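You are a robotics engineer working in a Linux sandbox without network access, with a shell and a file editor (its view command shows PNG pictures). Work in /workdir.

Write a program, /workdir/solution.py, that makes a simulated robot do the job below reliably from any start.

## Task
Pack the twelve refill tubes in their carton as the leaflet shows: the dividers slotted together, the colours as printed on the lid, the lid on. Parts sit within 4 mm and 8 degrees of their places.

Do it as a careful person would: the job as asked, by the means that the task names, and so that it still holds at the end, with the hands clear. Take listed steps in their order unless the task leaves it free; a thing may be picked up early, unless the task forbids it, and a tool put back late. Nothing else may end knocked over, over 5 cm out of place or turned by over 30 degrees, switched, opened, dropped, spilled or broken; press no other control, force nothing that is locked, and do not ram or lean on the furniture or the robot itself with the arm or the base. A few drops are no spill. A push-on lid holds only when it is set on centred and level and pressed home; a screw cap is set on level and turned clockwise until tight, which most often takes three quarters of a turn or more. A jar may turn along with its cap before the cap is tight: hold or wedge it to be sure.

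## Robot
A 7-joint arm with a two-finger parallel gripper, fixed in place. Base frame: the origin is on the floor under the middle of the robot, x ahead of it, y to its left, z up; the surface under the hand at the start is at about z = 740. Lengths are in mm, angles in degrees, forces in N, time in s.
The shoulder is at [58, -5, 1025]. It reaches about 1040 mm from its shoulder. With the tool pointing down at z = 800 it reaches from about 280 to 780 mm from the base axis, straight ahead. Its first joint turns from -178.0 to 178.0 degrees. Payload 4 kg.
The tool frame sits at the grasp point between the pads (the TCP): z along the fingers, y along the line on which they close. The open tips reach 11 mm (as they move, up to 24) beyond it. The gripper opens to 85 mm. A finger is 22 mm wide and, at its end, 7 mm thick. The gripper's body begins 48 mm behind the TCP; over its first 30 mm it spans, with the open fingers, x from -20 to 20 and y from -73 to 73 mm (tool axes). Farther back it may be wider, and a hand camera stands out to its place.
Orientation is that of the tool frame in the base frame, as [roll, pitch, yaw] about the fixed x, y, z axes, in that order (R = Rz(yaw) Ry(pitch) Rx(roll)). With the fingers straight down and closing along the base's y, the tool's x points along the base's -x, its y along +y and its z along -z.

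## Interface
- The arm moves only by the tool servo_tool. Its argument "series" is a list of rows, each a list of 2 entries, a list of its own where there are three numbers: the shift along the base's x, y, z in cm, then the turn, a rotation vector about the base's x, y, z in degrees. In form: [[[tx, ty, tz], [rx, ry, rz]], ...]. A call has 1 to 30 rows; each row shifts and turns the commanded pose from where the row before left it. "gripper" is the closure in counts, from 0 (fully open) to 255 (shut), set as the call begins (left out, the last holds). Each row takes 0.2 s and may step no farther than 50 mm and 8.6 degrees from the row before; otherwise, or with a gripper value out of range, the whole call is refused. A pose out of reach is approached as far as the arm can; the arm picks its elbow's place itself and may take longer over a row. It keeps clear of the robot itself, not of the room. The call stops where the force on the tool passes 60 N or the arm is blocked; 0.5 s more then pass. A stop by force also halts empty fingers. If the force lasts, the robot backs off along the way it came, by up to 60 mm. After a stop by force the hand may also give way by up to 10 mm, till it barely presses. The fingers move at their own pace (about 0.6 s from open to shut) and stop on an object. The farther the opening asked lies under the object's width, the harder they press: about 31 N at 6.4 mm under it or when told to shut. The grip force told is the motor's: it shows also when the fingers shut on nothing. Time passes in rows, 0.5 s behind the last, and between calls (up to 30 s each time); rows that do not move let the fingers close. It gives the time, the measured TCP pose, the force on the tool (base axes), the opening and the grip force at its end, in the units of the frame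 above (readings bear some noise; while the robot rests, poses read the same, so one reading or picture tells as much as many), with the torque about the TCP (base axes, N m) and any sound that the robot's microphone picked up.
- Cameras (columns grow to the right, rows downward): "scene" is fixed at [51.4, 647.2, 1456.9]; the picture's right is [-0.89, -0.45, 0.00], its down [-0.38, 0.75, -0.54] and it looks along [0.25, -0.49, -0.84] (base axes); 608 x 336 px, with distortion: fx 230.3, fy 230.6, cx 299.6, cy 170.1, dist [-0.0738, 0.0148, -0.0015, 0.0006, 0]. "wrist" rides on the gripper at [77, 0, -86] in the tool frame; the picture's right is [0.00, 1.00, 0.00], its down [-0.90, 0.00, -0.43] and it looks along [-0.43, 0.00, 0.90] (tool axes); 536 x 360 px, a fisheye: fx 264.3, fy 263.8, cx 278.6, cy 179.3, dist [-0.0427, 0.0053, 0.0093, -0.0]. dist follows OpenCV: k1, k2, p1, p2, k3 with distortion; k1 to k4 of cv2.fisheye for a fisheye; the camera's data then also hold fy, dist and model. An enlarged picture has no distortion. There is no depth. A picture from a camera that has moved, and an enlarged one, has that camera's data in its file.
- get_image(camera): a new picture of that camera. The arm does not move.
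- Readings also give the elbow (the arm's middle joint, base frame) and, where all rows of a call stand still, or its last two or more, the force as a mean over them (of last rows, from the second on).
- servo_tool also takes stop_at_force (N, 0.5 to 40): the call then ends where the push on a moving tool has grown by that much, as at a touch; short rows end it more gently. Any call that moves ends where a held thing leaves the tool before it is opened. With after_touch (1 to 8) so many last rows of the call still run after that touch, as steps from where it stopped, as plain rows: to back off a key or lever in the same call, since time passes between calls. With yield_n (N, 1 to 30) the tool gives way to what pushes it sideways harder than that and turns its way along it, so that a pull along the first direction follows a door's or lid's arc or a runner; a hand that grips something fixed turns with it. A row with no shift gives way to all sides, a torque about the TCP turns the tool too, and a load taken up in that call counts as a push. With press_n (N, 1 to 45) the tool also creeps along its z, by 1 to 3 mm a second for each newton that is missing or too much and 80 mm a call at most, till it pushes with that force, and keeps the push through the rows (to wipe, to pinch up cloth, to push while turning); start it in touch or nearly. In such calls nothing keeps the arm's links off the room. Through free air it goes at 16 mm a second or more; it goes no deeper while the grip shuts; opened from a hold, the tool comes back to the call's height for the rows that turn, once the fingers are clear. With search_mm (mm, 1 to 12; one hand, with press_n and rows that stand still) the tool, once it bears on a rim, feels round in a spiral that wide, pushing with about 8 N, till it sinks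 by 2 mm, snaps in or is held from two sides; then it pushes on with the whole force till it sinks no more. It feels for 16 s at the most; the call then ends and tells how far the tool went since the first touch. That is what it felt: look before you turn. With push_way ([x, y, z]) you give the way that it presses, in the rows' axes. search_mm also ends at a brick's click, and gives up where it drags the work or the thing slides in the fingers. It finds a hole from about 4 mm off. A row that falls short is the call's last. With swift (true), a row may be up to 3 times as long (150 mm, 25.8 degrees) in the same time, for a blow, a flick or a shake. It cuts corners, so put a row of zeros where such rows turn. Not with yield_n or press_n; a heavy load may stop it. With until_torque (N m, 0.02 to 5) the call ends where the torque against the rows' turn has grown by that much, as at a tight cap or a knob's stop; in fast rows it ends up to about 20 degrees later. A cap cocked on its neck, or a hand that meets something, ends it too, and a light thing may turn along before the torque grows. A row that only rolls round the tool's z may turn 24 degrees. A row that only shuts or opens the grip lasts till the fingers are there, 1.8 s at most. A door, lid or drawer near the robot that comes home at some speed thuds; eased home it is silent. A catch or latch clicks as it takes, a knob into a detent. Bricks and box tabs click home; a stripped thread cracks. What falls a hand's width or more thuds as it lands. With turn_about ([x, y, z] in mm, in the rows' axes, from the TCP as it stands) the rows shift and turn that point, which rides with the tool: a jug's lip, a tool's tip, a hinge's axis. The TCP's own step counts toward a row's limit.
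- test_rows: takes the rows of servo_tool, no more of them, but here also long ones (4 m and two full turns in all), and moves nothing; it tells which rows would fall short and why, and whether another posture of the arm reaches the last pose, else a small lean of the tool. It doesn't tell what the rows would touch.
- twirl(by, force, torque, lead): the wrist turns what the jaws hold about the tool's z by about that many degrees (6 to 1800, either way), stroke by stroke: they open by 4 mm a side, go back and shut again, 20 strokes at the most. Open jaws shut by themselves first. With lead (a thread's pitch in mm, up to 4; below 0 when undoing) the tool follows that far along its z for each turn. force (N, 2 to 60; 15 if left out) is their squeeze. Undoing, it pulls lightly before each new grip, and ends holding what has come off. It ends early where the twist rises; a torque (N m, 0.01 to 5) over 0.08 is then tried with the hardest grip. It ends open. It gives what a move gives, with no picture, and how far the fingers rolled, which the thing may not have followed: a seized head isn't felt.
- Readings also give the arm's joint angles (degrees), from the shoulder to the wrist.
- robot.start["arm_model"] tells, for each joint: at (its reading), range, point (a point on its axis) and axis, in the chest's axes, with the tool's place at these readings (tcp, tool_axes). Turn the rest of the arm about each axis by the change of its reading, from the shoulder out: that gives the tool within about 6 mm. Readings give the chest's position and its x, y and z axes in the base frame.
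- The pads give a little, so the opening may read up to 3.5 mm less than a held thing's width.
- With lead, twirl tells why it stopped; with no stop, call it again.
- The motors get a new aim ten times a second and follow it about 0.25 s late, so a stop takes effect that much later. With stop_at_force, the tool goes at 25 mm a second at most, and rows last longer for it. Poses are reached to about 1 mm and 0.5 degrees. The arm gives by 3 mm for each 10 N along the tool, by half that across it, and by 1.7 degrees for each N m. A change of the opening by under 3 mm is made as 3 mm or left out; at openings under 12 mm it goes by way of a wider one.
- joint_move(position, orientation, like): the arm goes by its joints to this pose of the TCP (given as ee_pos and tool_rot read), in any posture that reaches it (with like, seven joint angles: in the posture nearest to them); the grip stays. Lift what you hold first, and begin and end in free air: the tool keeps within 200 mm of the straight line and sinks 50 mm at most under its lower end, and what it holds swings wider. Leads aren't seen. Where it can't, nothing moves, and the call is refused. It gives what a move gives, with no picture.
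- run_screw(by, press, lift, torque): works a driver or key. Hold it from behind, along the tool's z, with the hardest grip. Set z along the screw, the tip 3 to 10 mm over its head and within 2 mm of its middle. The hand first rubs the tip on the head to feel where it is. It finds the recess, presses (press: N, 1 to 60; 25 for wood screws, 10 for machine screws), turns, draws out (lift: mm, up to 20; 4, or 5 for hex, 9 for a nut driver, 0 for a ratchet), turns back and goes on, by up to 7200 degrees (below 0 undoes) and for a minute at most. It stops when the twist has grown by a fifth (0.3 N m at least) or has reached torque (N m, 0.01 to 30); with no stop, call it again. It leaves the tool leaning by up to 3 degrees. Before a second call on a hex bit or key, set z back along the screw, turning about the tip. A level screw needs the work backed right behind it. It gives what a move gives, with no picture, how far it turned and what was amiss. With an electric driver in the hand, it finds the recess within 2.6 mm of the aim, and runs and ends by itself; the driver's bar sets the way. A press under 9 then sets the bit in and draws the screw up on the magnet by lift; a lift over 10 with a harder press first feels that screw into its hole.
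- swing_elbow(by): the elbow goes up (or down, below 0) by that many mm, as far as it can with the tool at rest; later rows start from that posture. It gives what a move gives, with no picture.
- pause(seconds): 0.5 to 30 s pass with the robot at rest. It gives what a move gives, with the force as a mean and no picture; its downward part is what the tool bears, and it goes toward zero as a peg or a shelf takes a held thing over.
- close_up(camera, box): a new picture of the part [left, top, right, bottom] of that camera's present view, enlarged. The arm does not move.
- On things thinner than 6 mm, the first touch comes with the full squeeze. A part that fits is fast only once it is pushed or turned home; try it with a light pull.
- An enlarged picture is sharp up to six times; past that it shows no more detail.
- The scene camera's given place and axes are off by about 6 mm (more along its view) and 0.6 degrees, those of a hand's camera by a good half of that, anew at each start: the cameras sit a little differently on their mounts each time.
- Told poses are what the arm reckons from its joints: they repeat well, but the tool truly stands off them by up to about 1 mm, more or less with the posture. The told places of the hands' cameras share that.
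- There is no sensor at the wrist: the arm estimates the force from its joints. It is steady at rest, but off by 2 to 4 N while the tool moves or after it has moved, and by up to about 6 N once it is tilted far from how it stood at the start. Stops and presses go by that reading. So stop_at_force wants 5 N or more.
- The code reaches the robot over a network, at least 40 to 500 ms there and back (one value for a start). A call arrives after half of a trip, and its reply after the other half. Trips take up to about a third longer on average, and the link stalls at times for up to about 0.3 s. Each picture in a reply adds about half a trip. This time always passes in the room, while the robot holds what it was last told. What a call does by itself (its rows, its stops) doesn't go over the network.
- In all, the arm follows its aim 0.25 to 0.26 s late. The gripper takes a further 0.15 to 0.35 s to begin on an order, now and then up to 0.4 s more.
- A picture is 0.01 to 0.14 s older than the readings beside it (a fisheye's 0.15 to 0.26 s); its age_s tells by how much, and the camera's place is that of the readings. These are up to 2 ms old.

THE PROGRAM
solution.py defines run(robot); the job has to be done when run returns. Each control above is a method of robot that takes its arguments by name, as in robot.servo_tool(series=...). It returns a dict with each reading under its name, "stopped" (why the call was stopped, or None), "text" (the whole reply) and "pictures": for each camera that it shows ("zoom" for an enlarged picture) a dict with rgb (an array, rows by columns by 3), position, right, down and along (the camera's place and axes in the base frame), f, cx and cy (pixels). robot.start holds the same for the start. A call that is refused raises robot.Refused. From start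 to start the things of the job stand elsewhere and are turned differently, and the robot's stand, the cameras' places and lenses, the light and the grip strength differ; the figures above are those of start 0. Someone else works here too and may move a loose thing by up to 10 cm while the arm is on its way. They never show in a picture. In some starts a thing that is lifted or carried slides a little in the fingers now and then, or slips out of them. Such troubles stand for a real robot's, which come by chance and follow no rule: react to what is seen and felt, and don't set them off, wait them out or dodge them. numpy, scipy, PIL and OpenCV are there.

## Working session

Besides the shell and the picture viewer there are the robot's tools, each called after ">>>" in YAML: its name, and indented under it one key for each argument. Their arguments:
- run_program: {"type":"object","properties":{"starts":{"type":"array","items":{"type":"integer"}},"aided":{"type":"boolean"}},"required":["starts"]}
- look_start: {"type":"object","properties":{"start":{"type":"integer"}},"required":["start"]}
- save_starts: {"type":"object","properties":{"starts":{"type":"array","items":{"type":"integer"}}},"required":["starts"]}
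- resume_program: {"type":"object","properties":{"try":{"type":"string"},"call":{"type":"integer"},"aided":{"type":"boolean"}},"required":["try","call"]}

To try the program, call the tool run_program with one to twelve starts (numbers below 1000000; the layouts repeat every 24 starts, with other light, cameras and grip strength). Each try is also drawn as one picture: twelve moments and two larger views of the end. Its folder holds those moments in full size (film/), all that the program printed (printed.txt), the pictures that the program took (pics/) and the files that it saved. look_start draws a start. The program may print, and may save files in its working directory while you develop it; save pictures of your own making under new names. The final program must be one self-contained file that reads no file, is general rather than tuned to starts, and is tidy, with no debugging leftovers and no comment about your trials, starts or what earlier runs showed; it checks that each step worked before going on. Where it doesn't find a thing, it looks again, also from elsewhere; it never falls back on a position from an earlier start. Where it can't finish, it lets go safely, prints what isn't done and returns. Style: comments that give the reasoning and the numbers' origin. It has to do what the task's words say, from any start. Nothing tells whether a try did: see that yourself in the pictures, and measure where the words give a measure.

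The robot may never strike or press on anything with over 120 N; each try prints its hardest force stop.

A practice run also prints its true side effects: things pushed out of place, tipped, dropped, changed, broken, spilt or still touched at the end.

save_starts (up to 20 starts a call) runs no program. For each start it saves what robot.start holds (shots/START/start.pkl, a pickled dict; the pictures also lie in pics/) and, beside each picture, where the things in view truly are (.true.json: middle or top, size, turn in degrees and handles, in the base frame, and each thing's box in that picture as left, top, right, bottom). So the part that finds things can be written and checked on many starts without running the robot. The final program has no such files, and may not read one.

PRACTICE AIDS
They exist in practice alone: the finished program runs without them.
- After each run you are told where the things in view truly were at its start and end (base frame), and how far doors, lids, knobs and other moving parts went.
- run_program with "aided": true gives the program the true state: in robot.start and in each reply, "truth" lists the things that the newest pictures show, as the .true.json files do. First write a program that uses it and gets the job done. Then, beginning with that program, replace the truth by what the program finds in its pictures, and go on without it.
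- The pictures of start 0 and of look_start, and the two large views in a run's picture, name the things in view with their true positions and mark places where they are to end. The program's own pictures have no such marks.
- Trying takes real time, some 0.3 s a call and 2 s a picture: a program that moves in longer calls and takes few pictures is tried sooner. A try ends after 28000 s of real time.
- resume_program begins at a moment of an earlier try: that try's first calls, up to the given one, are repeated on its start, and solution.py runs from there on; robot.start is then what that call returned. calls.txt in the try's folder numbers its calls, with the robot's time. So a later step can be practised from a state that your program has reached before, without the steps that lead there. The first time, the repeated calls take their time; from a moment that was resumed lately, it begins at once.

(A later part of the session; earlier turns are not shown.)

```bash
cd /workdir; cat src/i_parts.py
```

```text
# ---------------------------------------------------------------- grips

SLIDES = (0, 11, 22, 33)    # first guesses at how far a part has slid down the 37 mm long pads


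class Grip(Pose):
    """The tool's pose in a part's frame, with the openings at which it holds, comes near and lets go."""

    def __init__(self, pose, width, spread, release):
        super().__init__(pose.p, pose.R)
        self.width, self.spread, self.release = width, spread, release

    def at(self, pose):
        return Grip(pose, self.width, self.spread, self.release)

    def down_to(self, z):
        """Sunk till the hand's lowest corner is at this height of the part."""
        low = min(lowest(hand_boxes(opening), self) for opening in (self.width, self.spread))
        return self.at(self.shifted(UP * (z - low)))


def pinch(at, openings, lean, across=0.0, beyond=0.0):
    """A grip from above that closes along the part's y, with the fingertips `beyond` a point. The hand
    leans by `lean` about that line, and then by `across` about the part's length."""
    axes = turn((across, 0, 0)) @ hand_axes(0, lean)
    return Grip(Pose(at + axes[:, 2] * (beyond - tip_reach(openings[0])), axes), *openings)


# ---------------------------------------------------------------- the things, as the job knows them

def spun(pose, angle):
    return pose.nudged([0, 0, 0, 0, 0, angle])


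def stands(pose):
    return pose.tilt < 10


def levelled(pose, axis):
    """Turned the short way till one of its axes is upright."""
    own = pose.R[:, axis] * np.sign(pose.R[2, axis])
    return Pose(pose.p, turn(unit(np.cross(own, UP)) * angle_between(own, UP)) @ pose.R)


class Thing:
    """`pose` is where it was last seen and `known` whether it is taken to be there still. In its own
    frame, `shape` is points on it and `body` a box round it."""
    pose = None
    known = packed = lost = False

    def __init__(self, bench):
        self.bench = bench

    def free(self, pose):
        return FLAT

    def match(self, sights, guess, free=None):
        """Fits it in the three nearest sights; gives what `fit` gives."""
        sights = sorted((s for s in sights if s.sees(guess(self.shape[::5])).mean() > 0.1),
                        key=lambda s: np.linalg.norm(s.pose.p - guess.p))[:3] or sights[:1]
        # The first search spans 5 mm to each side, which is less than the way to any like edge.
        span = np.clip(5 * sights[0].focal[0] / np.linalg.norm(sights[0].pose.p - guess.p), 4, 10)
        pose, agree, visible = fit(sights, self.outline, guess, free or self.free(guess), (span, 4, 2))
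        LOG('  fit', self.name, guess.local(pose.p), turn_of(guess.R.T @ pose.R), agree, visible, self.plausible(agree, visible))
        return pose, agree, visible

    def confirm(self, sights, guess, free=None):
        """The pose fitted from a guess; None if the sights do not bear it out."""
        pose, agree, visible = self.match(sights, guess, free)
        return pose if self.plausible(agree, visible) else None

    def has_left(self, sight):
        """Whether a picture from close by, which may show little of it, speaks against its pose."""
        far = np.linalg.norm(self.pose.p - sight.pose.p)
        before = [tube.corners() for tube in self.bench.loose() if tube.known and np.linalg.norm(tube.pose.p - sight.pose.p) < far]
        pose, agree, visible = self.match([sight.without(before)], self.pose)
        if self.plausible(agree, visible):
            return np.linalg.norm(pose.p - self.pose.p) > 4
        return visible.sum() >= 15 and agree.sum() < 0.35 * visible.sum()

    def note(self, pose):
        """Takes a new pose, the same way round as before, or None for 'not there'."""
        self.known = pose is not None
        if pose:
            self.pose = spun(pose, 180) if self.pose and pose.R[:, 0] @ self.pose.R[:, 0] < 0 else pose
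            self.lost = False

    def now(self):
        return self.bench.carton.pose * self.place if self.packed else self.pose

    def corners(self, pose=None):
        return (pose or self.now())(box_corners(*self.body[0]))

    def covers(self, point):
        return self.pose is not None and bool((np.abs(self.pose.local(point)) < self.body[0, 1])[:2].all())


class Carton(Thing):
    name = "carton"
    outline = staticmethod(carton_outline)
    body = np.array([[CARTON * (-1, -1, 0), CARTON]])
    shape = np.vstack([rectangle(RIM[0] + d, RIM[1] + d, CARTON[2], 3) for d in (-1, 1.5)]
                      + [rectangle(*RIM, z, 6) for z in (58, 45, 30, 15)]
                      + [line((-130, v, FLOOR + DIVIDER_HEIGHT), (130, v, FLOOR + DIVIDER_HEIGHT)) for v in (-43, 43)])

    @staticmethod
    def plausible(agree, visible):
        """A side and an end fix it; a rim in front of a lit wall may not show."""
        sharp = agree >= np.maximum(7, 0.5 * visible)
        return agree.sum() >= max(25, 0.55 * visible.sum()) and sharp[:2].any() and sharp[2:].any()

    def search(self, sights, plan):
        guess, score = search_carton(sights, plan, self.bench.table)
        LOG('search carton', guess, score)
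        self.note(self.confirm(sights, guess) if score > 0.15 else None)


class Leaflet(Thing):
    shape = (sheet_of(LEAFLET[0] + 5, LEAFLET[1] / 2, 0, 12) + (0, LEAFLET[1] / 2, 0)) @ turn((90 - LEAFLET[2], 0, 0)).T
    body = np.array([[shape.min(0), shape.max(0)]])

    def search(self, sights, plan):
        bench = self.bench
        pose, score = search_leaflet(sights, plan, bench.table, bench.reach.polar(bench.carton.pose.p)[1])
        LOG('search leaflet', pose, score)
        self.note(pose if score > 0.5 else None)


class Rack(Thing):
    """Its frame is level with the tops of its dividers; it is found by them."""

    def __init__(self, bench, half_length, half_width):
        super().__init__(bench)
        self.body = np.array([[(-half_length, -half_width, -RACKED), (half_length, half_width, RACK_HEIGHT - RACKED)]])
        self.shape = np.vstack([sheet_of(half_length, half_width, RACK_HEIGHT - RACKED, 4),
                                rectangle(half_length, half_width, RACK_HEIGHT / 2 - RACKED)])

    def dividers(self):
        return [divider for divider in self.bench.dividers if divider.rack is self and divider.racked]

    def refresh(self, sights):
        """Brings it up to date, if the sights show it; it is light, and a mishap may have shifted it."""
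        if self.pose and any(sight.sees(self.pose(self.shape)).mean() > 0.6 for sight in sights):
            racked = self.dividers()
            for divider in racked:
                divider.note(divider.confirm(sights, divider.pose))
            if not racked:
                pose, score = search_rack(sights, Plan(self.pose.p, 200), self.bench.table, self.body[0, 1, :2])
                LOG('search rack', pose, score)
                self.note(pose if score > 0.6 else self.pose)
            elif not all(divider.known for divider in racked):
                self.search(sights, Plan(self.pose.p, 250))

    def search(self, sights, plan):
        """Looks for all the dividers that are left in it at once, which tells them from any other line."""
        bench, racked = self.bench, self.dividers()
        half_length, slots = racked[0].half_length, np.array([d.slot for d in racked])
        others = [(thing.pose, thing.body[0, 1]) for thing in bench.dividers + [bench.carton, bench.lid]
                  if thing.known and not thing.packed and thing not in racked]
        yaws = np.arange(-90, 90, 200 / half_length) + (self.pose.yaw if self.pose else 0)
        guess, score = search_dividers(sights, plan, bench.table, half_length, slots - slots.mean(), yaws, others)
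        LOG('search', racked[0].name, guess, score)
        for divider, slot in zip(racked, slots - slots.mean()):
            divider.note(divider.confirm(sights, guess.nudged([0, slot, 0, 0, 0, 0])) if score > 0.3 else None)


class Part(Thing):
    """A thing to be packed. `places` are where its kind goes, in the carton's frame, and `play` how far off
    it can be while in one. The fingers may be made to let go `drop` short of it, and a touch that comes
    earlier than `leeway` means that it has missed. When it falls it ends near one of its `postures`, and
    no farther off than `strays_by`."""
    place = None
    look_from, strays_by = 10.0, 250.0

    def turns(self, pose):
        """The turns about its own z that leave it the same."""
        return (0, 180)

    def settled(self, grip):
        """The grip as it is once the fingers have closed."""
        return grip

    def approach(self, pose, grip):
        """The way from which the hand comes for the last 30 mm."""
        return UP

    def is_ready(self):
        return stands(self.pose)

    def off(self, place):
        return np.abs((self.bench.carton.pose * place).local(self.pose.p))

    def sits(self, place):
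        return self.known and self.pose.tilt < 3 and (self.off(place) < self.play).all()

    def top(self):
        """Where fingertips may rest on it to slide it along: over its middle."""
        low, high = self.body[0]
        return self.pose((low + high) / 2) + UP * np.min((high - low) / 2 / np.maximum(np.abs(self.pose.R[2]), 1e-6))

    def strokes(self, shift):
        """Ways to slide it, as (cost, the hand's axes, the stroke); the hand leans outward for more reach."""
        azimuth = self.bench.reach.polar(self.pose.p)[1]
        for yaw, lean in product(range(0, 360, 15), range(0, 61, 10)):
            yield 0.5 * lean, hand_axes(yaw, lean, azimuth), shift

    def in_hand(self, sight, believed):
        """Where it is in the fingers, if a picture tells that better than the way it was taken."""
        return None

    def best_match(self, sights, guesses, free=None):
        return max((self.match(sights, guess, free) for guess in guesses), key=lambda match: match[1].sum())

    def bared(self, sight):
        """A copy of the sight without the things that look like it."""
        return sight.without([thing.corners() for thing in self.lookalikes() if thing is not self and (thing.known or thing.packed)])

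    def search_fallen(self, sights, look_round):
        """Looks for it in the carton's free places, then in any pose, and once more from close by."""
        bench = self.bench
        for place in self.places:
            if not self.known and not bench.packed_at(place):
                self.note(self.confirm(sights, bench.carton.pose * place))
        if self.known:
            return
        for close in (False, True):
            for rack in bench.racks:
                rack.refresh(sights)
            sights = [self.bared(sight) for sight in sights]
            guesses, score = hunt(sights, self, bench.table)
            LOG('hunt', self.name, *guesses[:1], score)
            if score < 0.3:
                return
            if not close:
                sights = look_round(guesses[0](self.body[0].mean(0)))
        pose, agree, visible = self.best_match(sights, guesses, FREE)
        self.note(self.at_rest(sights, pose) if self.plausible(agree, visible) else None)


class Divider(Part):
    """`slot` is its offset across its rack."""
    FACES, EDGES = (DIVIDER_THICKNESS, 17.0, 12.0), (DIVIDER_HEIGHT, 49.0, 46.0)
    SHORT_PLACES = [Pose.flat(u, 0, FLOOR + DIVIDER_HEIGHT, 90) for u in PITCH * np.arange(-2, 3)]
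    play = (20, 3, 3)           # the walls fix it lengthwise, and hide its ends
    drop, leeway = 22.0, 30.0   # on a groove's mouth it would stop 40 short
    postures = [turn((tilt, 0, 0)) for tilt in (90, 45, 0)]

    def __init__(self, bench, rack, half_length, slot):
        super().__init__(bench)
        self.rack, self.half_length, self.slot = rack, half_length, slot
        self.body = np.array([[(-half_length, -1.5, -DIVIDER_HEIGHT), (half_length, 1.5, 0)]])
        self.shape = np.vstack([rectangle(half_length, 1.5, z) for z in np.linspace(0, -DIVIDER_HEIGHT, 6)])
        if half_length == SHORT:
            self.name, self.places = "short divider", self.SHORT_PLACES
            self.notches, self.holds = line((0, 0, -3), (0, 0, 3 - NOTCH), 2), (0, -20, 20)
        else:
            self.name, self.places, self.look_from = "long divider", [Pose(UP * (FLOOR + DIVIDER_HEIGHT))], 60.0
            self.notches = np.vstack([line((u, 0, 3 - DIVIDER_HEIGHT), (u, 0, -3 - NOTCH), 2) for u in PITCH * np.arange(-2, 3)])
            self.holds = PITCH * np.array([-0.5, 0.5, -1.5, 1.5])

    def outline(self, sight, pose):
        """In the carton the walls hide the ends."""
        if pose.tilt > 0.1:
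            return plate_outline(self.half_length, sight, pose)
        return divider_outline(self.half_length)[:2 if self.bench.carton.covers(pose.p) else 4]

    def confirm(self, sights, guess, free=None):
        """An end that is not found may lie beyond the search, and the other be a false one; so it is tried shifted."""
        match = self.match(sights, guess, free)
        if self.plausible(*match[1:]) and (match[1][2:] < 0.5 * match[2][2:]).any():
            match = self.best_match(sights, [match[0].nudged([x, 0, 0, 0, 0, 0]) for x in (0, -6, 6, -12, 12)], free)
        return match[0] if self.plausible(*match[1:]) else None

    @staticmethod
    def plausible(agree, visible):
        return agree[:2].sum() >= max(12, 0.6 * visible[:2].sum()) and (agree[2:].sum() >= 3 or visible[2:].sum() < 5)

    @property
    def racked(self):
        """Unless it has been taken out, or was seen elsewhere."""
        if self.packed or self.lost or self is self.bench.held:
            return False
        return not self.pose or self.is_ready() and abs(self.pose.p[2] - self.bench.table - RACKED) < 3

    def note(self, pose):
        """One in its rack tells where that is, unless it has fallen in, maybe into another slot."""
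        fell = self.lost
        super().note(pose)
        if pose and self.racked:
            if self.rack.pose and self.pose.R[:, 0] @ self.rack.pose.R[:, 0] < 0:
                self.pose = spun(self.pose, 180)
            if fell:
                self.slot = RACK_PITCH * round(self.rack.pose.local(self.pose.p)[1] / RACK_PITCH)
            else:
                self.rack.note(self.pose.nudged([0, -self.slot, 0, 0, 0, 0]))

    def in_slot(self):
        return self.rack.pose.nudged([0, self.slot, 0, 0, 0, 0])

    def is_ready(self):
        return self.pose.tilt < 0.1

    def search(self, sights, plan):
        if self.racked:
            self.rack.search(sights, plan)
        else:
            self.note(self.confirm(sights, self.in_slot() if self.lost else self.pose))

    def lookalikes(self):
        """Tubes too, as they may stand in front of it; packed dividers show only thin edges."""
        return [part for part in self.bench.parts if not part.packed] + [self.bench.leaflet]

    def bared(self, sight):
        """In front of the carton it shows only by being brighter than the walls."""
        sight, free = super().bared(sight), sight.without([self.bench.carton.corners()]).clear
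< truncated lines 318-323 >
... = [], []
        for points, along, out in borders(self.half_length, self.half_length / 4):
            beside = unit(np.cross(along, eyes - points))
            inside.append(points - 3 * out)
            outside.append(points + 3.5 * beside * np.sign(beside @ out)[..., None])
        return [("plate", np.vstack(inside), 0.55), ("plate", np.concatenate(outside, -2), -0.45)]

    def at_rest(self, sights, pose):
        """Upright if it nearly is, for it does not turn over and stand. Else turned so that the notches are
        where they show, and flat if it nearly is."""
        ways, bench = (pose, pose.nudged([0, 0, -DIVIDER_HEIGHT, 0, 180, 0])), self.bench
        if min(way.tilt for way in ways) < 7:
            pose = min(ways, key=lambda way: way.tilt)
            feet = [FLOOR] if bench.carton.covers(pose.p) else [0, RACKED - DIVIDER_HEIGHT]
            top = min(bench.table + DIVIDER_HEIGHT + np.array(feet), key=lambda z: abs(z - pose.p[2]))
            return Pose.flat(*pose.p[:2], top, pose.yaw) if abs(top - pose.p[2]) < 4 else pose
        pose = min(ways, key=lambda way: sum(sample(s.fields["lit card"], s.project(way(self.notches))).sum()
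                                             for s in sights if s.sees(np.vstack([w(self.notches) for w in ways])).mean() > 0.7))
        return levelled(pose, 1) if abs(pose.R[2, 1]) > np.cos(np.radians(4)) else pose

    def grips(self, pose):
        """By the faces, as deep as the rack allows, for it may slide, or less deep where another lies against
        it; the long one over a cell, between two notches. One that leans is taken where it stands out; one that
        lies, by its long edges, beside the notches."""
        if pose.tilt < 0.1:
            for x, lean, across in product(self.holds, range(-40, 41, 8), range(-9, 10, 3)):
                grip = pinch((x, 0, 0), self.FACES, lean, across)
                for shy in (0, 6, 13, 20) if abs(lean) <= 16 and not across else (0,):
                    cost = 0.2 * abs(lean) + 4 * abs(across) + 0.15 * abs(x) + 1.5 * shy
                    yield cost, grip.down_to(RACK_HEIGHT - RACKED + 0.5 + shy)
            return
        ends = (13 - self.half_length, self.half_length - 13)
        for x, depth, lean, across in product((0,) + ends, (22, 14, 8), (0, -25, 25), (0, -10, 10, -20, 20)):
            grip = pinch((x, 0, -depth), (DIVIDER_THICKNESS, 17.0 + abs(across) / 2, 12.0), lean, across)
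            yield 0.2 * abs(lean) + 0.3 * abs(across) + 22 - depth, grip
        face = Pose((0, 0, -DIVIDER_HEIGHT / 2), turn((-90, 0, 0)))
        for x, yaw, across in product([x for x in (*self.holds, *ends) if x], (0, 180), (0, -15, 15)):
            grip = pinch((x, 0, 0), self.EDGES, 0, across, 1.5 + 20 * np.tan(np.radians(abs(across))))
            yield 0.5 * abs(across) + 4 * abs(x) / self.half_length, grip.at(spun(face, yaw) * grip)

    def settled(self, grip):
        """Held by the faces, it lines up with the pads, however they stood."""
        if grip.width > DIVIDER_THICKNESS:
            return grip
        closing, normal = grip.R[:, 1] * np.sign(grip.R[1, 1]), np.array([0.0, 1.0, 0.0])
        axes = turn(unit(np.cross(closing, normal)) * angle_between(closing, normal)) @ grip.R
        tips = grip(UP * tip_reach(grip.width)) * (1, 0, 1)
        return grip.at(Pose(tips - axes[:, 2] * tip_reach(grip.width), axes))

    def approach(self, pose, grip):
        return pose.R[:, 2] if grip.width == DIVIDER_THICKNESS else -pose.R @ grip.R[:, 2]

    def rests(self):
        """Standing on its edge where there is room, else in its slot; and, on the way there from lying flat,
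        leaning at 45 degrees on a rack and past its corner."""
        bench, slope, props = self.bench, 45.0, []
        points = bench.obstacles(self)
        stood = (Pose.flat(*spot[:2], bench.table + DIVIDER_HEIGHT, yaw)
                 for spot, yaw in product(bench.free_spots(self, 10), range(0, 180, 30)))
        stood = [pose for pose in stood if clearance(self.body, pose, points) > 20 and min(map(bench.inset, self.corners(pose))) > 0]
        for rack, side, end in product(bench.racks, (0, 90, 180, 270), (-1, 1)):
            along, out = np.abs(rack.body[0, 1] @ turn((0, 0, side)))[:2]
            if rack.known and along > self.half_length / 2:
                x = end * max(along + 36 - self.half_length, 0)
                edge = spun(rack.pose, side).nudged([x, out, RACK_HEIGHT - RACKED, 90 - slope, 0, 0])
                props.append(edge.nudged([0, 1.5, DIVIDER_HEIGHT - RACK_HEIGHT / np.sin(np.radians(slope)), 0, 0, 0]))
        return stood[:15] or [self.in_slot()], props


class Tube(Part):
    play = (9, 9, 3)
    drop, leeway = 34.0, 36.0   # on the dividers it would stop 40 short
    postures, strays_by = [turn((0, 90, 0))], np.inf
    body = np.array([[(-TUBE_RADIUS, -TUBE_RADIUS, -TUBE_HEIGHT / 2), (TUBE_RADIUS, TUBE_RADIUS, TUBE_HEIGHT / 2)]])
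    shape = np.vstack([ring(TUBE_RADIUS, 32) + UP * z for z in (30, 18, 6, -6, -18, -30)] + [ring(8, 8) + UP * 30])
    places = [Pose((dot[0], np.sign(dot[1]) * ROW, FLOOR + TUBE_HEIGHT / 2)) for dot in lid_dots()]

    def __init__(self, bench, colour):
        super().__init__(bench)
        self.colour, self.name = colour, colour + " tube"

    def free(self, pose):
        return UPRIGHT if stands(pose) else FLAT

    def outline(self, sight, pose):
        """In a cell only the cap shows."""
        carton = self.bench.carton
        in_cell = stands(pose) and carton.covers(pose.p) and pose.p[2] < carton.pose.p[2] + TUBE_HEIGHT
        return tube_outline(self.colour, sight, pose)[:1 if in_cell else 3]

    @staticmethod
    def plausible(agree, visible):
        """Glare may hide the cap's edge, and another tube the foot."""
        if agree[1:].sum() >= max(20, 0.85 * visible[1:].sum()):
            return True
        return agree.sum() >= max(8, 0.5 * visible.sum()) and agree[0] >= 0.25 * visible[0]

    def search(self, sights, plan):
        """Brings all loose tubes of this colour up to date, as far as the sights show the plan's square."""
        bench = self.bench
        tubes = [tube for tube in bench.loose(self.colour) if tube is not bench.held]
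        # The lid's dots and a lying tube can look like a standing one.
        blinds = [bench.carton, bench.lid]
        lying = [tube.pose.p for tube in tubes if tube.known and not stands(tube.pose)]
        found = [self.confirm(sights, guess) for guess in search_tubes(sights, plan, bench.table, self.colour)
                 if not any(thing.known and thing.covers(guess.p) for thing in blinds)
                 and all(np.linalg.norm(guess.p - p) > 45 for p in lying)]
        found, unseen = [pose for pose in found if pose], []
        for tube in tubes:
            same = [pose for pose in found if tube.known and np.linalg.norm(pose.p - tube.pose.p) < 20]
            found = [pose for pose in found if pose not in same]
            if same:
                tube.note(same[0])
                continue
            if tube.known and plan.covers(tube.pose.p) and any(s.sees(tube.pose(tube.shape)).all() for s in sights):
                seen = tube.confirm(sights, tube.pose)
                tube.note(seen)
                if seen:
                    continue
            unseen.append(tube)
        # A tube more than expected is one that was lost, or else one that came here from out of sight.
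        for pose in found:
            if unseen:
                tube = min(unseen, key=lambda t: t.known * 1000 + (np.linalg.norm(t.pose.p - pose.p) if t.pose else 500))
                if tube.lost and not tube.surely_stands(sights, pose):
                    continue
                if not tube.known or np.linalg.norm(tube.pose.p - pose.p) < 130:
                    tube.note(pose)
                    unseen.remove(tube)

    def surely_stands(self, sights, pose):
        """One that fell may lean on something with its cap where a standing one's would be; its foot tells."""
        _, agree, visible = self.match(sights, pose)
        return agree[1:].sum() >= max(10, 0.7 * visible[1:].sum())

    def in_hand(self, sight, believed):
        """Only after a clear slide, and only if both cap and foot show: one alone leaves its distance open."""
        pose, agree, _ = self.best_match([sight], [believed.shifted(-UP * slide) for slide in SLIDES], SHIFT)
        return pose if agree[0] >= 4 and agree[1:2].sum() >= 8 and np.linalg.norm(pose.p - believed.p) > 7 else None

    def note(self, pose):
        """How a standing one is turned does not matter."""
        super().note(Pose(pose.p) if pose and stands(pose) else pose)

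    def lookalikes(self):
        return [tube for tube in self.bench.tubes if tube.colour == self.colour] + [self.bench.lid, self.bench.leaflet]

    def probes(self, eyes):
        """The pale base tells its foot from its cap."""
        coloured = np.vstack([ring(12, 6) + UP * z for z in (-19, -4, 11, 26)])
        return [(self.colour, coloured, 0.77), ("base", ring(9, 6) - UP * 27, 0.23)]

    def at_rest(self, sights, pose):
        """With its y level, so that the fingers close level too."""
        y = unit(np.cross(UP, pose.R[:, 2]) + 1e-6)
        return Pose(pose.p, np.column_stack([np.cross(y, pose.R[:, 2]), y, pose.R[:, 2]]))

    def turns(self, pose):
        return range(0, 360, 10) if stands(pose) or pose.tilt > 170 else (0, 180)

    def grips(self, pose):
        """Deep, for it may slide by 23 mm; by the cap alone where there is no room for that. A lying one is
        taken with the hand leaning toward its cap, so that it can be stood up with a lean the other way; one
        that is upside down is taken from its foot, to be laid down."""
        width = 2 * TUBE_RADIUS
        if stands(pose):
            for depth, lean in product((28, 18, 11, 6), range(0, 51, 10)):
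                grip = pinch(UP * (TUBE_HEIGHT / 2 - depth), (width, 48.0 if depth > 11 else 37.0, 36.5), lean)
                yield 0.3 * lean + 28 - depth, grip
        else:
            for z, lean, spread in product((0, 12, -12), range(-180, 180, 10), (48.0, 38.0)):
                grip = pinch(UP * z, (width, spread, 40.0), lean, 0, 6)
                yield 0.2 * abs(abs(lean) - 45) + 0.2 * abs(z) + 0.5 * (48 - spread), grip

    def settled(self, grip):
        """Held from its foot, it is taken to be turned so that the fingers will close level when it lies."""
        square = wrap(90 - bearing(grip.R[:, 1]), 180) if grip.R[2, 2] > 0 else 0
        return grip.at(Pose.flat(0, 0, 0, square) * grip)

    def strokes(self, shift):
        """A standing one tips over unless the fingers bear on the trailing side of its cap. So their width lies
        along the stroke and leans by 3 degrees into it; any lean for reach goes across it."""
        if not stands(self.pose):
            yield from super().strokes(shift)
            return
        for aside, across, flip in product(range(-48, 49, 12), range(-15, 16, 3), (0, 180)):
            way = bearing(shift) + aside
            axes = turn(across * heading(way)) @ hand_axes(way + flip, 3, way)
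            yield 0.5 * abs(aside) + abs(across), axes, heading(way) * (shift @ heading(way))

    def rests(self):
        """Standing on a free spot; and, on the way there, lying with the cap toward the robot."""
        spots = self.bench.free_spots(self)
        return ([Pose(spot + UP * TUBE_HEIGHT / 2) for spot in spots],
                [Pose(spot + UP * TUBE_RADIUS, turn((0, 0, self.bench.reach.polar(spot)[1] + by)) @ self.postures[0])
                 for spot, by in product(spots, (180, 135, -135))])


class Lid(Part):
    name = "lid"
    play = (4, 4, 2.5)
    drop, leeway = 0.0, 14.0    # on the rim it would stop 24 short
    look_from = 25.0
    postures = [np.eye(3)]
    outline = staticmethod(lid_outline)
    body = np.array([[(-LID[0], -LID[1], -LID[2]), (LID[0], LID[1], 0)]])
    shape = np.vstack([sheet_of(*LID[:2], 0, 8), rectangle(*LID[:2], -14), sheet_of(*BAR[:2], BAR[2], 4)])
    places = [Pose(UP * (CARTON[2] + 2.5))]
    colours = home = None

    @staticmethod
    def plausible(agree, visible):
        """Shifted by one dot it would match as well, but for the dots at one end."""
        shown = np.flatnonzero(visible >= 8)
        return agree.sum() >= max(30, 0.6 * visible.sum()) and (agree[shown] < 0.25 * visible[shown]).sum() < 2

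    def search(self, sights, plan):
        guess, score = search_lid(sights, plan, self.bench.table + LID[2], np.arange(0, 180, 4))
        LOG('search lid', guess, score)
        self.note(self.confirm(sights, guess) if score > 0.4 else None)
        if self.known:
            self.home, self.colours = self.pose, self.colours or read_lid(sights, self.pose)
            self.known = self.colours is not None

    def is_ready(self):
        return True

    def top(self):
        """Beside the handle, on the robot's side."""
        return min(self.pose([(0, -42, 0), (0, 42, 0), (-90, 0, 0), (90, 0, 0)]), key=lambda p: self.bench.reach.polar(p)[0])

    def in_hand(self, sight, believed):
        """It may have slid, and its bar may have turned square with pads that leaned."""
        closing = believed.R.T @ sight.tool.R[:, 1]
        bar = Pose(UP * (BAR[2] - 5))
        square = believed * bar.nudged([0, 0, 0, np.degrees(np.arctan(closing[2] / closing[1])), 0, 0]) * bar.inverse()
        guesses = [pose.shifted(-UP * slide) for pose in (believed, square) for slide in SLIDES[:3]]
        pose, agree, visible = self.best_match([sight], guesses, FREE)
        return pose if self.plausible(agree, visible) else None

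    def lookalikes(self):
        return [tube for tube in self.bench.loose() if tube.known] + [self.bench.leaflet]

    def probes(self, eyes):
        return [("dot", np.vstack([dot + ring(8, 3) for dot in lid_dots()]), 0.67),
                ("white", np.vstack([dot + ring(21, 8)[1::4] for dot in lid_dots()]), 0.33)]

    def at_rest(self, sights, pose):
        return pose if pose.R[2, 2] > 0 else pose.nudged([0, 0, 0, 180, 0, 0])

    def turns(self, pose):
        """Either way round only if the print reads the same both ways."""
        return (0, 180) if self.colours == self.colours[::-1] else (0,)

    def grips(self, pose):
        """Across the handle's bar, with the tips 2 mm over the lid."""
        for x, yaw, lean, across in product((0, -20, 20), {0, 180} - set(self.turns(pose)[1:]), range(-40, 41, 10), range(-35, 36, 7)):
            grip = pinch((x, 0, 0), (2 * BAR[1], 34.0, 30.0), lean, across).down_to(2.0)
            # Leaning across, the pads are to be centred on the bar, not their tips.
            off = grip.p[1] + grip.R[1, 2] * (BAR[2] - 5 - grip.p[2]) / grip.R[2, 2]
            yield 0.2 * abs(lean) + 0.6 * abs(across) + 0.2 * abs(x), grip.at(Pose.flat(0, 0, 0, yaw) * grip.shifted((0, -off, 0)))

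    def rests(self):
        return [self.home], []
```

```bash
cd /workdir; sed -n 312,326p src/i_parts.py; cat src/j_bench.py
```

```text
        """Tubes too, as they may stand in front of it; packed dividers show only thin edges."""
        return [part for part in self.bench.parts if not part.packed] + [self.bench.leaflet]

    def bared(self, sight):
        """In front of the carton it shows only by being brighter than the walls."""
        sight, free = super().bared(sight), sight.without([self.bench.carton.corners()]).clear
        sight.fields = dict(sight.fields, plate=sight.fields["card"] * np.maximum(free, ramp(sight.fields["light"], 120, 160)))
        return sight

    def probes(self, eyes):
        """Card inside its border, and none 3.5 mm beside that as each eye sees it, even edge on."""
        inside, outside = [], []
        for points, along, out in borders(self.half_length, self.half_length / 4):
            beside = unit(np.cross(along, eyes - points))
            inside.append(points - 3 * out)


# ---------------------------------------------------------------- what is on the table, and ways between

class Bench:
    """What is known of the table and the hand's load, and the poses and ways that keep the hand clear."""

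    def __init__(self, reach):
        self.reach, self.table = reach, TABLE
        self.carton, self.leaflet, self.lid = Carton(self), Leaflet(self), Lid(self)
        self.racks = Rack(self, 30.0, 80.0), Rack(self, 75.0, 17.0)
        self.dividers = [Divider(self, self.racks[0], SHORT, k * RACK_PITCH) for k in range(-2, 3)]
        self.dividers.append(Divider(self, self.racks[1], LONG, 0.0))
        self.tubes = [Tube(self, colour) for colour in COLOURS for _ in range(4)]
        self.parts = self.dividers + self.tubes + [self.lid]
        self.bare = self.brink = None
        self.held = self.grip = None
        self.headroom, self.misses = 0.0, []    # what mishaps with the present part have taught

    def loose(self, colour=None):
        return [tube for tube in self.tubes if colour in (None, tube.colour) and not tube.packed]

    def packed_at(self, place):
        return any(part.packed and part.place is place for part in self.parts)

    def obstacles(self, *without):
        """Points on all else; a thing that is missed in a picture may yet be where it was."""
        things = [thing for thing in self.parts + [self.carton, self.leaflet, *self.racks]
                  if thing.pose and not thing.lost and thing not in (self.held, *without)]
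        return np.vstack([np.zeros((0, 3))] + [thing.now()(thing.shape) for thing in things])

    def note_mat(self, sights, plan):
        """Its outline, drawn in by 20 mm, and the bare spots in easy reach where something could be set down."""
        mat = plan.mean_under(plan.colour(sights, self.table, "mat"), sheet_of(30, 30), 0) > 0.8
        self.brink = cv2.convexHull(plan.xy[mat].astype(np.float32))
        spots = plan.xy[::8, ::8][mat[::8, ::8]]
        self.bare = np.array([(*xy, self.table) for xy in spots if 400 < self.reach.polar(xy)[0] < 600]).reshape(-1, 3)

    def inset(self, point):
        """How far a point is inside that outline."""
        return cv2.pointPolygonTest(self.brink, (float(point[0]), float(point[1])), True)

    def free_spots(self, part, count=4):
        """The bare spots with most room, up to the 100 mm that a leaning hand needs; near ones first."""
        room = cKDTree(self.obstacles(part)[:, :2]).query(self.bare[:, :2])[0].clip(0, 100)
        spots = []
        for spot in self.bare[np.argsort(np.linalg.norm(self.bare - self.carton.pose.p, axis=1) / 8 - room)]:
            if len(spots) < count and all(np.linalg.norm(spot - other) > 60 for other in spots):
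                spots.append(spot)
        return spots

    def room(self, tool, opening, points):
        """The gap between the hand and the points; the fingertips may just touch the table."""
        boxes = hand_boxes(opening)
        near = points[np.linalg.norm(points - tool((0, 0, -90)), axis=1) < 200]
        return min(clearance(boxes, tool, near), lowest(boxes, tool) - self.table + 2)

    def skyline(self, *without):
        """The height of the carton's rim, or of a part that has fallen on it."""
        high = [part for part in self.parts if part.pose and part.pose.p[2] > self.table + RACKED + 3
                and not (part.packed or part.lost) and part not in (self.held, *without)]
        return max([self.table + CARTON[2] + self.headroom] + [part.pose(part.shape)[:, 2].max() for part in high])

    def raised(self, tool, opening, part=None, grip=None):
        """The pose straight above at which the hand passes 18 mm over the skyline, and its load 32 mm,
        as that may slide down by 23."""
        low = lowest(hand_boxes(opening), tool) - 18
        if part:
            low = min(low, lowest(part.body, tool * grip.inverse()) - 32)
        return tool.shifted(UP * max(self.skyline(part) - low, 0))

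    def lifted(self, tool, opening):
        """The same, with what the hand holds now."""
        return self.raised(tool, opening, self.held, self.grip)

    def strain(self, *tools):
        """A cost for postures near the arm's limits, infinite beyond them."""
        cost = 0.0
        for tool in tools:
            if not self.reach.allows(tool):
                return np.inf
            spare, _, twist, bend, roll = self.reach.posture(tool)
            cost = max(cost, (roll / 105) ** 4 + (twist / 70) ** 4 + 0.15 * max(25 - spare, 0) + 0.3 * max(25 - bend, 0))
        return cost

    def way_in(self, part, pose, grip):
        """Where the hand looks at a part from, where it begins the last stretch, and where it grips."""
        tool = pose * grip
        near = tool.shifted(30 * part.approach(pose, grip))
        return self.raised(near, grip.spread).shifted(UP * part.look_from), near, tool

    def around(self, part):
        """What the hand has to keep clear of when it takes a part; a racked one's grips allow for the rack."""
        return self.obstacles(part, *[part.rack] if isinstance(part, Divider) and part.racked else [])

    def best_take(self, part, pose, grip, points, limit):
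        """From which side to apply a grip, as (cost, grip); (limit, None) if no side costs less."""
        options = []
        for angle in part.turns(pose):
            turned = grip.at(Pose.flat(0, 0, 0, angle) * grip)
            if self.reach.allows(pose * turned):
                way = self.way_in(part, pose, turned)
                cost = self.strain(*way, self.raised(way[2], grip.width, part, turned))
                options.append((cost + 8 * sum(apart(way[2], miss) < 50 for miss in self.misses), turned, way))
        best = (limit, None)
        for cost, turned, way in sorted(options, key=lambda option: option[0]):
            if cost >= best[0]:
                break
            gap = min(self.room(tool, grip.spread, points) for tool in way[1:])
            cost += 1.5 * max(7 - gap, 0)
            if gap > 0.5 and cost < best[0]:
                best = (cost, turned)
        return best

    def best_put(self, part, grip, targets, drop, limit=np.inf):
        """How to set a held part on one of the targets, as (cost, the target as the part is turned for it, the
        height over it, `drop` at most, at which the fingers still have room to open)."""
        points, options = self.obstacles(part), []
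        for target in targets:
            for turned in (spun(target, angle) for angle in part.turns(target)):
                if self.reach.allows(turned * grip):
                    options.append((self.strain(turned * grip, self.raised(turned * grip, grip.width, part, grip)), turned))
        best = (limit, None, None)
        for cost, target in sorted(options, key=lambda option: option[0]):
            def fits(height):
                return self.room((target * grip).shifted(UP * height), grip.release, points) > 1.5
            heights = [height for height in np.arange(drop, -0.1, -1) if cost + 0.5 * height < best[0]]
            if heights and fits(heights[0]):
                height = heights[bisect_left(heights, True, key=lambda height: not fits(height)) - 1]
                best = (cost + 0.5 * height, target, height)
        return best

    def plan(self, part, pose, targets, drop):
        """The grip that serves best both to take the part from a pose and to put it on one of the targets."""
        points = self.around(part) if pose is part.pose else self.obstacles(part)
        least, best = np.inf, None
        for cost, grip in sorted(part.grips(pose), key=lambda option: option[0]):
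            if cost >= least:
                break
            taking, turned = self.best_take(part, pose, grip, points, least - cost)
            if turned:
                putting, target, _ = self.best_put(part, part.settled(turned), targets, drop, least - cost - taking)
                if target:
                    least, best = cost + taking + putting, turned
        LOG('plan', part.name, pose, least, best and np.round(lean_and_yaw(best.R)[0]), best and best.p)
        return best

    def rests(self, part):
        """Lists of places to set a part down, each with the drop it allows: first those from which it can be
        packed, then those from which it can be brought to the first."""
        ready, halfway = part.rests()
        yield ready, 1.0
        points = self.obstacles(part)
        yield [pose for pose in halfway if clearance(part.body, pose, points) > -1 and self.plan(part, pose, ready, 1.0)], 9.0

    def best_touch(self, part, shift):
        """The hand's pose with its shut tips on a part's top, and the stroke that it can make from there toward
        the shift; (None, None) if there is none."""
        points, top, best = self.obstacles(part), part.top(), (np.inf, None, None)
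        for cost, axes, stroke in part.strokes(shift):
            tool = Grip(Pose(top - axes[:, 2] * tip_reach(0), axes), 0, 0, 0).down_to(top[2])
            cost += self.strain(tool, tool.shifted(stroke), self.raised(tool, 0))
            if cost < best[0]:
                gap = min(self.room(pose, 0, points) for pose in (tool, tool.shifted(stroke)))
                cost += 1.5 * max(7 - gap, 0)
                if gap > 0.5 and cost < best[0]:
                    best = (cost, tool, stroke)
        return best[1:]

    def gap_after(self, part, shift, points):
        """The room round a part after a shift; None if it would run into something or come near the table's edge."""
        gaps = [clearance(part.body, part.pose.shifted(share * shift), points) for share in np.linspace(0, 1, 8)]
        centre = part.corners().mean(0)
        if min(gaps) > min(gaps[0], 5) - 2 and self.inset(centre + shift) > min(self.inset(centre), 25) - 1:
            return gaps[-1]
        return None

    def ways_out(self, part):
        """Level shifts to drag a part by, those toward room and easy reach first. A rack that it touches may
        come along, and has to stay within 50 mm."""
        points, options = self.obstacles(part), []
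        on_rack = any(clearance(rack.body, rack.pose, part.pose(part.shape)) < 4 for rack in self.racks if rack.pose)
        for shift in ((30 if on_rack else 70) * heading(angle) for angle in range(0, 360, 20)):
            gap = self.gap_after(part, shift, points)
            if gap is not None:
                options.append((abs(self.reach.polar(part.top() + shift)[0] - 550) / (3 if on_rack else 1) - min(gap, 40), shift))
        return [shift for _, shift in sorted(options, key=lambda option: option[0])]

    def best_shove(self, part):
        """Where the shut fingertips begin and end a push on a fallen divider's end; None if there is no room.
        Best is a push after which it can be gripped, as by a finger's width past its neighbours; then one that
        takes it right off what it lies on."""
        points, own, boxes = self.obstacles(part), part.pose(part.shape), hand_boxes(0)
        azimuth, best = self.reach.polar(part.pose.p)[1], (np.inf, None)
        for side, length in product((-1, 1), (15, 27, 110)):
            way, end = unit(side * part.pose.R[:, 0] * (1, 1, 0)), part.pose((-side * part.half_length, 0, -DIVIDER_HEIGHT / 2))
            if self.gap_after(part, way * length, points) is None:
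                continue
            after = part.pose.shifted(way * length)
            worth = 15 if length > 100 else 0 if any(self.plan(part, after, *rest) for rest in self.rests(part)) else 60 - length
            for aside, low, flip, lean in product((0, -8, 8, -16, 16), (12, 6, 1), (0, 180), (0, 20, 40)):
                axes = hand_axes(bearing(way) + flip, lean, azimuth)
                tips = end + aside * np.cross(UP, way)
                tool = Grip(Pose(tips - axes[:, 2] * tip_reach(0), axes), 0, 0, 0).down_to(end[2] - low)
                cost = worth + 0.3 * (abs(aside) + lean - low) + self.strain(tool, tool.shifted(way * length), self.raised(tool, 0))
                if cost < best[0] and clearance(boxes, tool, own) < -1:
                    back = next(by for by in range(100) if clearance(boxes, tool.shifted(-way * by), own) > 0)
                    path = [tool.shifted(way * (by - back)) for by in np.linspace(-6, length, 8)]
                    if min(self.room(pose, 0, points) for pose in path) > 1:
                        best = (cost, (path[0], path[-1]))
        LOG('shove', part.pose, best[0], *(best[1] or ()))
        return best[1]

    def gap_to_all(self, opening):
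        """A function that gives, for a raised pose of the hand, the gap that it and its load keep to all else."""
        part, grip = self.held, self.grip
        points = self.obstacles(part)
        tall = points[points[:, 2] > self.table + CARTON[2] + 5]

        def gap(tool):
            load = clearance(part.body, tool * grip.inverse(), tall) if part else np.inf
            return min(self.room(tool, opening, points), load)
        return gap

    def outlook(self, radius, azimuth):
        """The hand's pose for a wide view. The camera looks 25 degrees back along the hand; the lean swings it
        outward. Nearer than 380 mm the upper arm would stand upright, where joints 1 and 3 line up; higher, or
        farther to the left, the forearm would meet the post on the robot's stand."""
        azimuth = np.clip(azimuth, -110, 100)
        lean, height = (np.interp(radius, (380, 540), span) for span in ((0, 35), (280, 320)))
        return Pose(self.reach.point(max(radius, 380), azimuth, self.table + height), hand_axes(azimuth, lean, azimuth))

    def viewpoint(self, sights):
        """A new place near the last sight's from which a side and an end of the carton will show past the load."""
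        sight, gap = sights[-1], self.gap_to_all(sights[-1].opening)
        rims = [self.carton.pose(edges.points) for edges in carton_outline()]

        def cost(shift):
            seen = [sight.sees(rim - shift).sum() for rim in rims]
            return np.linalg.norm(shift) / 15 - min(sum(seen[:2]), 50) - 3 * min(max(seen[2:]), 20)

        ticks = range(-180, 181, 30)
        spots = (sight.tool.shifted(shift) for shift in sorted(product(ticks, ticks, (0, 40)), key=cost))
        return next((spot for spot in spots if all(np.linalg.norm(spot.p - s.tool.p) > 50 for s in sights)
                     and self.reach.allows(spot, 3) and gap(spot) > 12), sight.tool)

    def way_across(self, arm, start, end):
        """Poses between two raised ones; drawn in toward the robot where the leaflet is in the way, and higher
        where a leaning hand would come into line with the forearm."""
        gap = self.gap_to_all(arm.opening)

        def detour(tool, inward, upward):
            radius, azimuth = self.reach.polar(tool.p)
            height = max(tool.p[2], min(tool.p[2] + upward, self.table + 320))
            return Pose(self.reach.point(max(radius - inward, min(radius, 420)), azimuth, height), tool.R)

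        wanted, ways = min(15.0, gap(start), gap(end)) - 1, []
        for by in sorted(product((0, 50, 100, 170, 250), (0, 70, 150, 230)), key=sum):
            a, b = detour(start, *by), detour(end, *by)
            poses = [self.lifted(tool, arm.opening) for tool in arm.way(a, b)]
            if any(by):
                poses = arm.way(start, a, arc=False) + poses + arm.way(b, end, arc=False)
            fault = sum(not self.reach.allows(tool, 3) for tool in poses) + max(wanted - min(map(gap, poses)), 0)
            ways.append((fault, poses))
            if not fault:
                break
        if min(w[0] for w in ways): LOG('way fault', [round(float(w[0]), 1) for w in ways])
        return min(ways, key=lambda way: way[0])[1]
```

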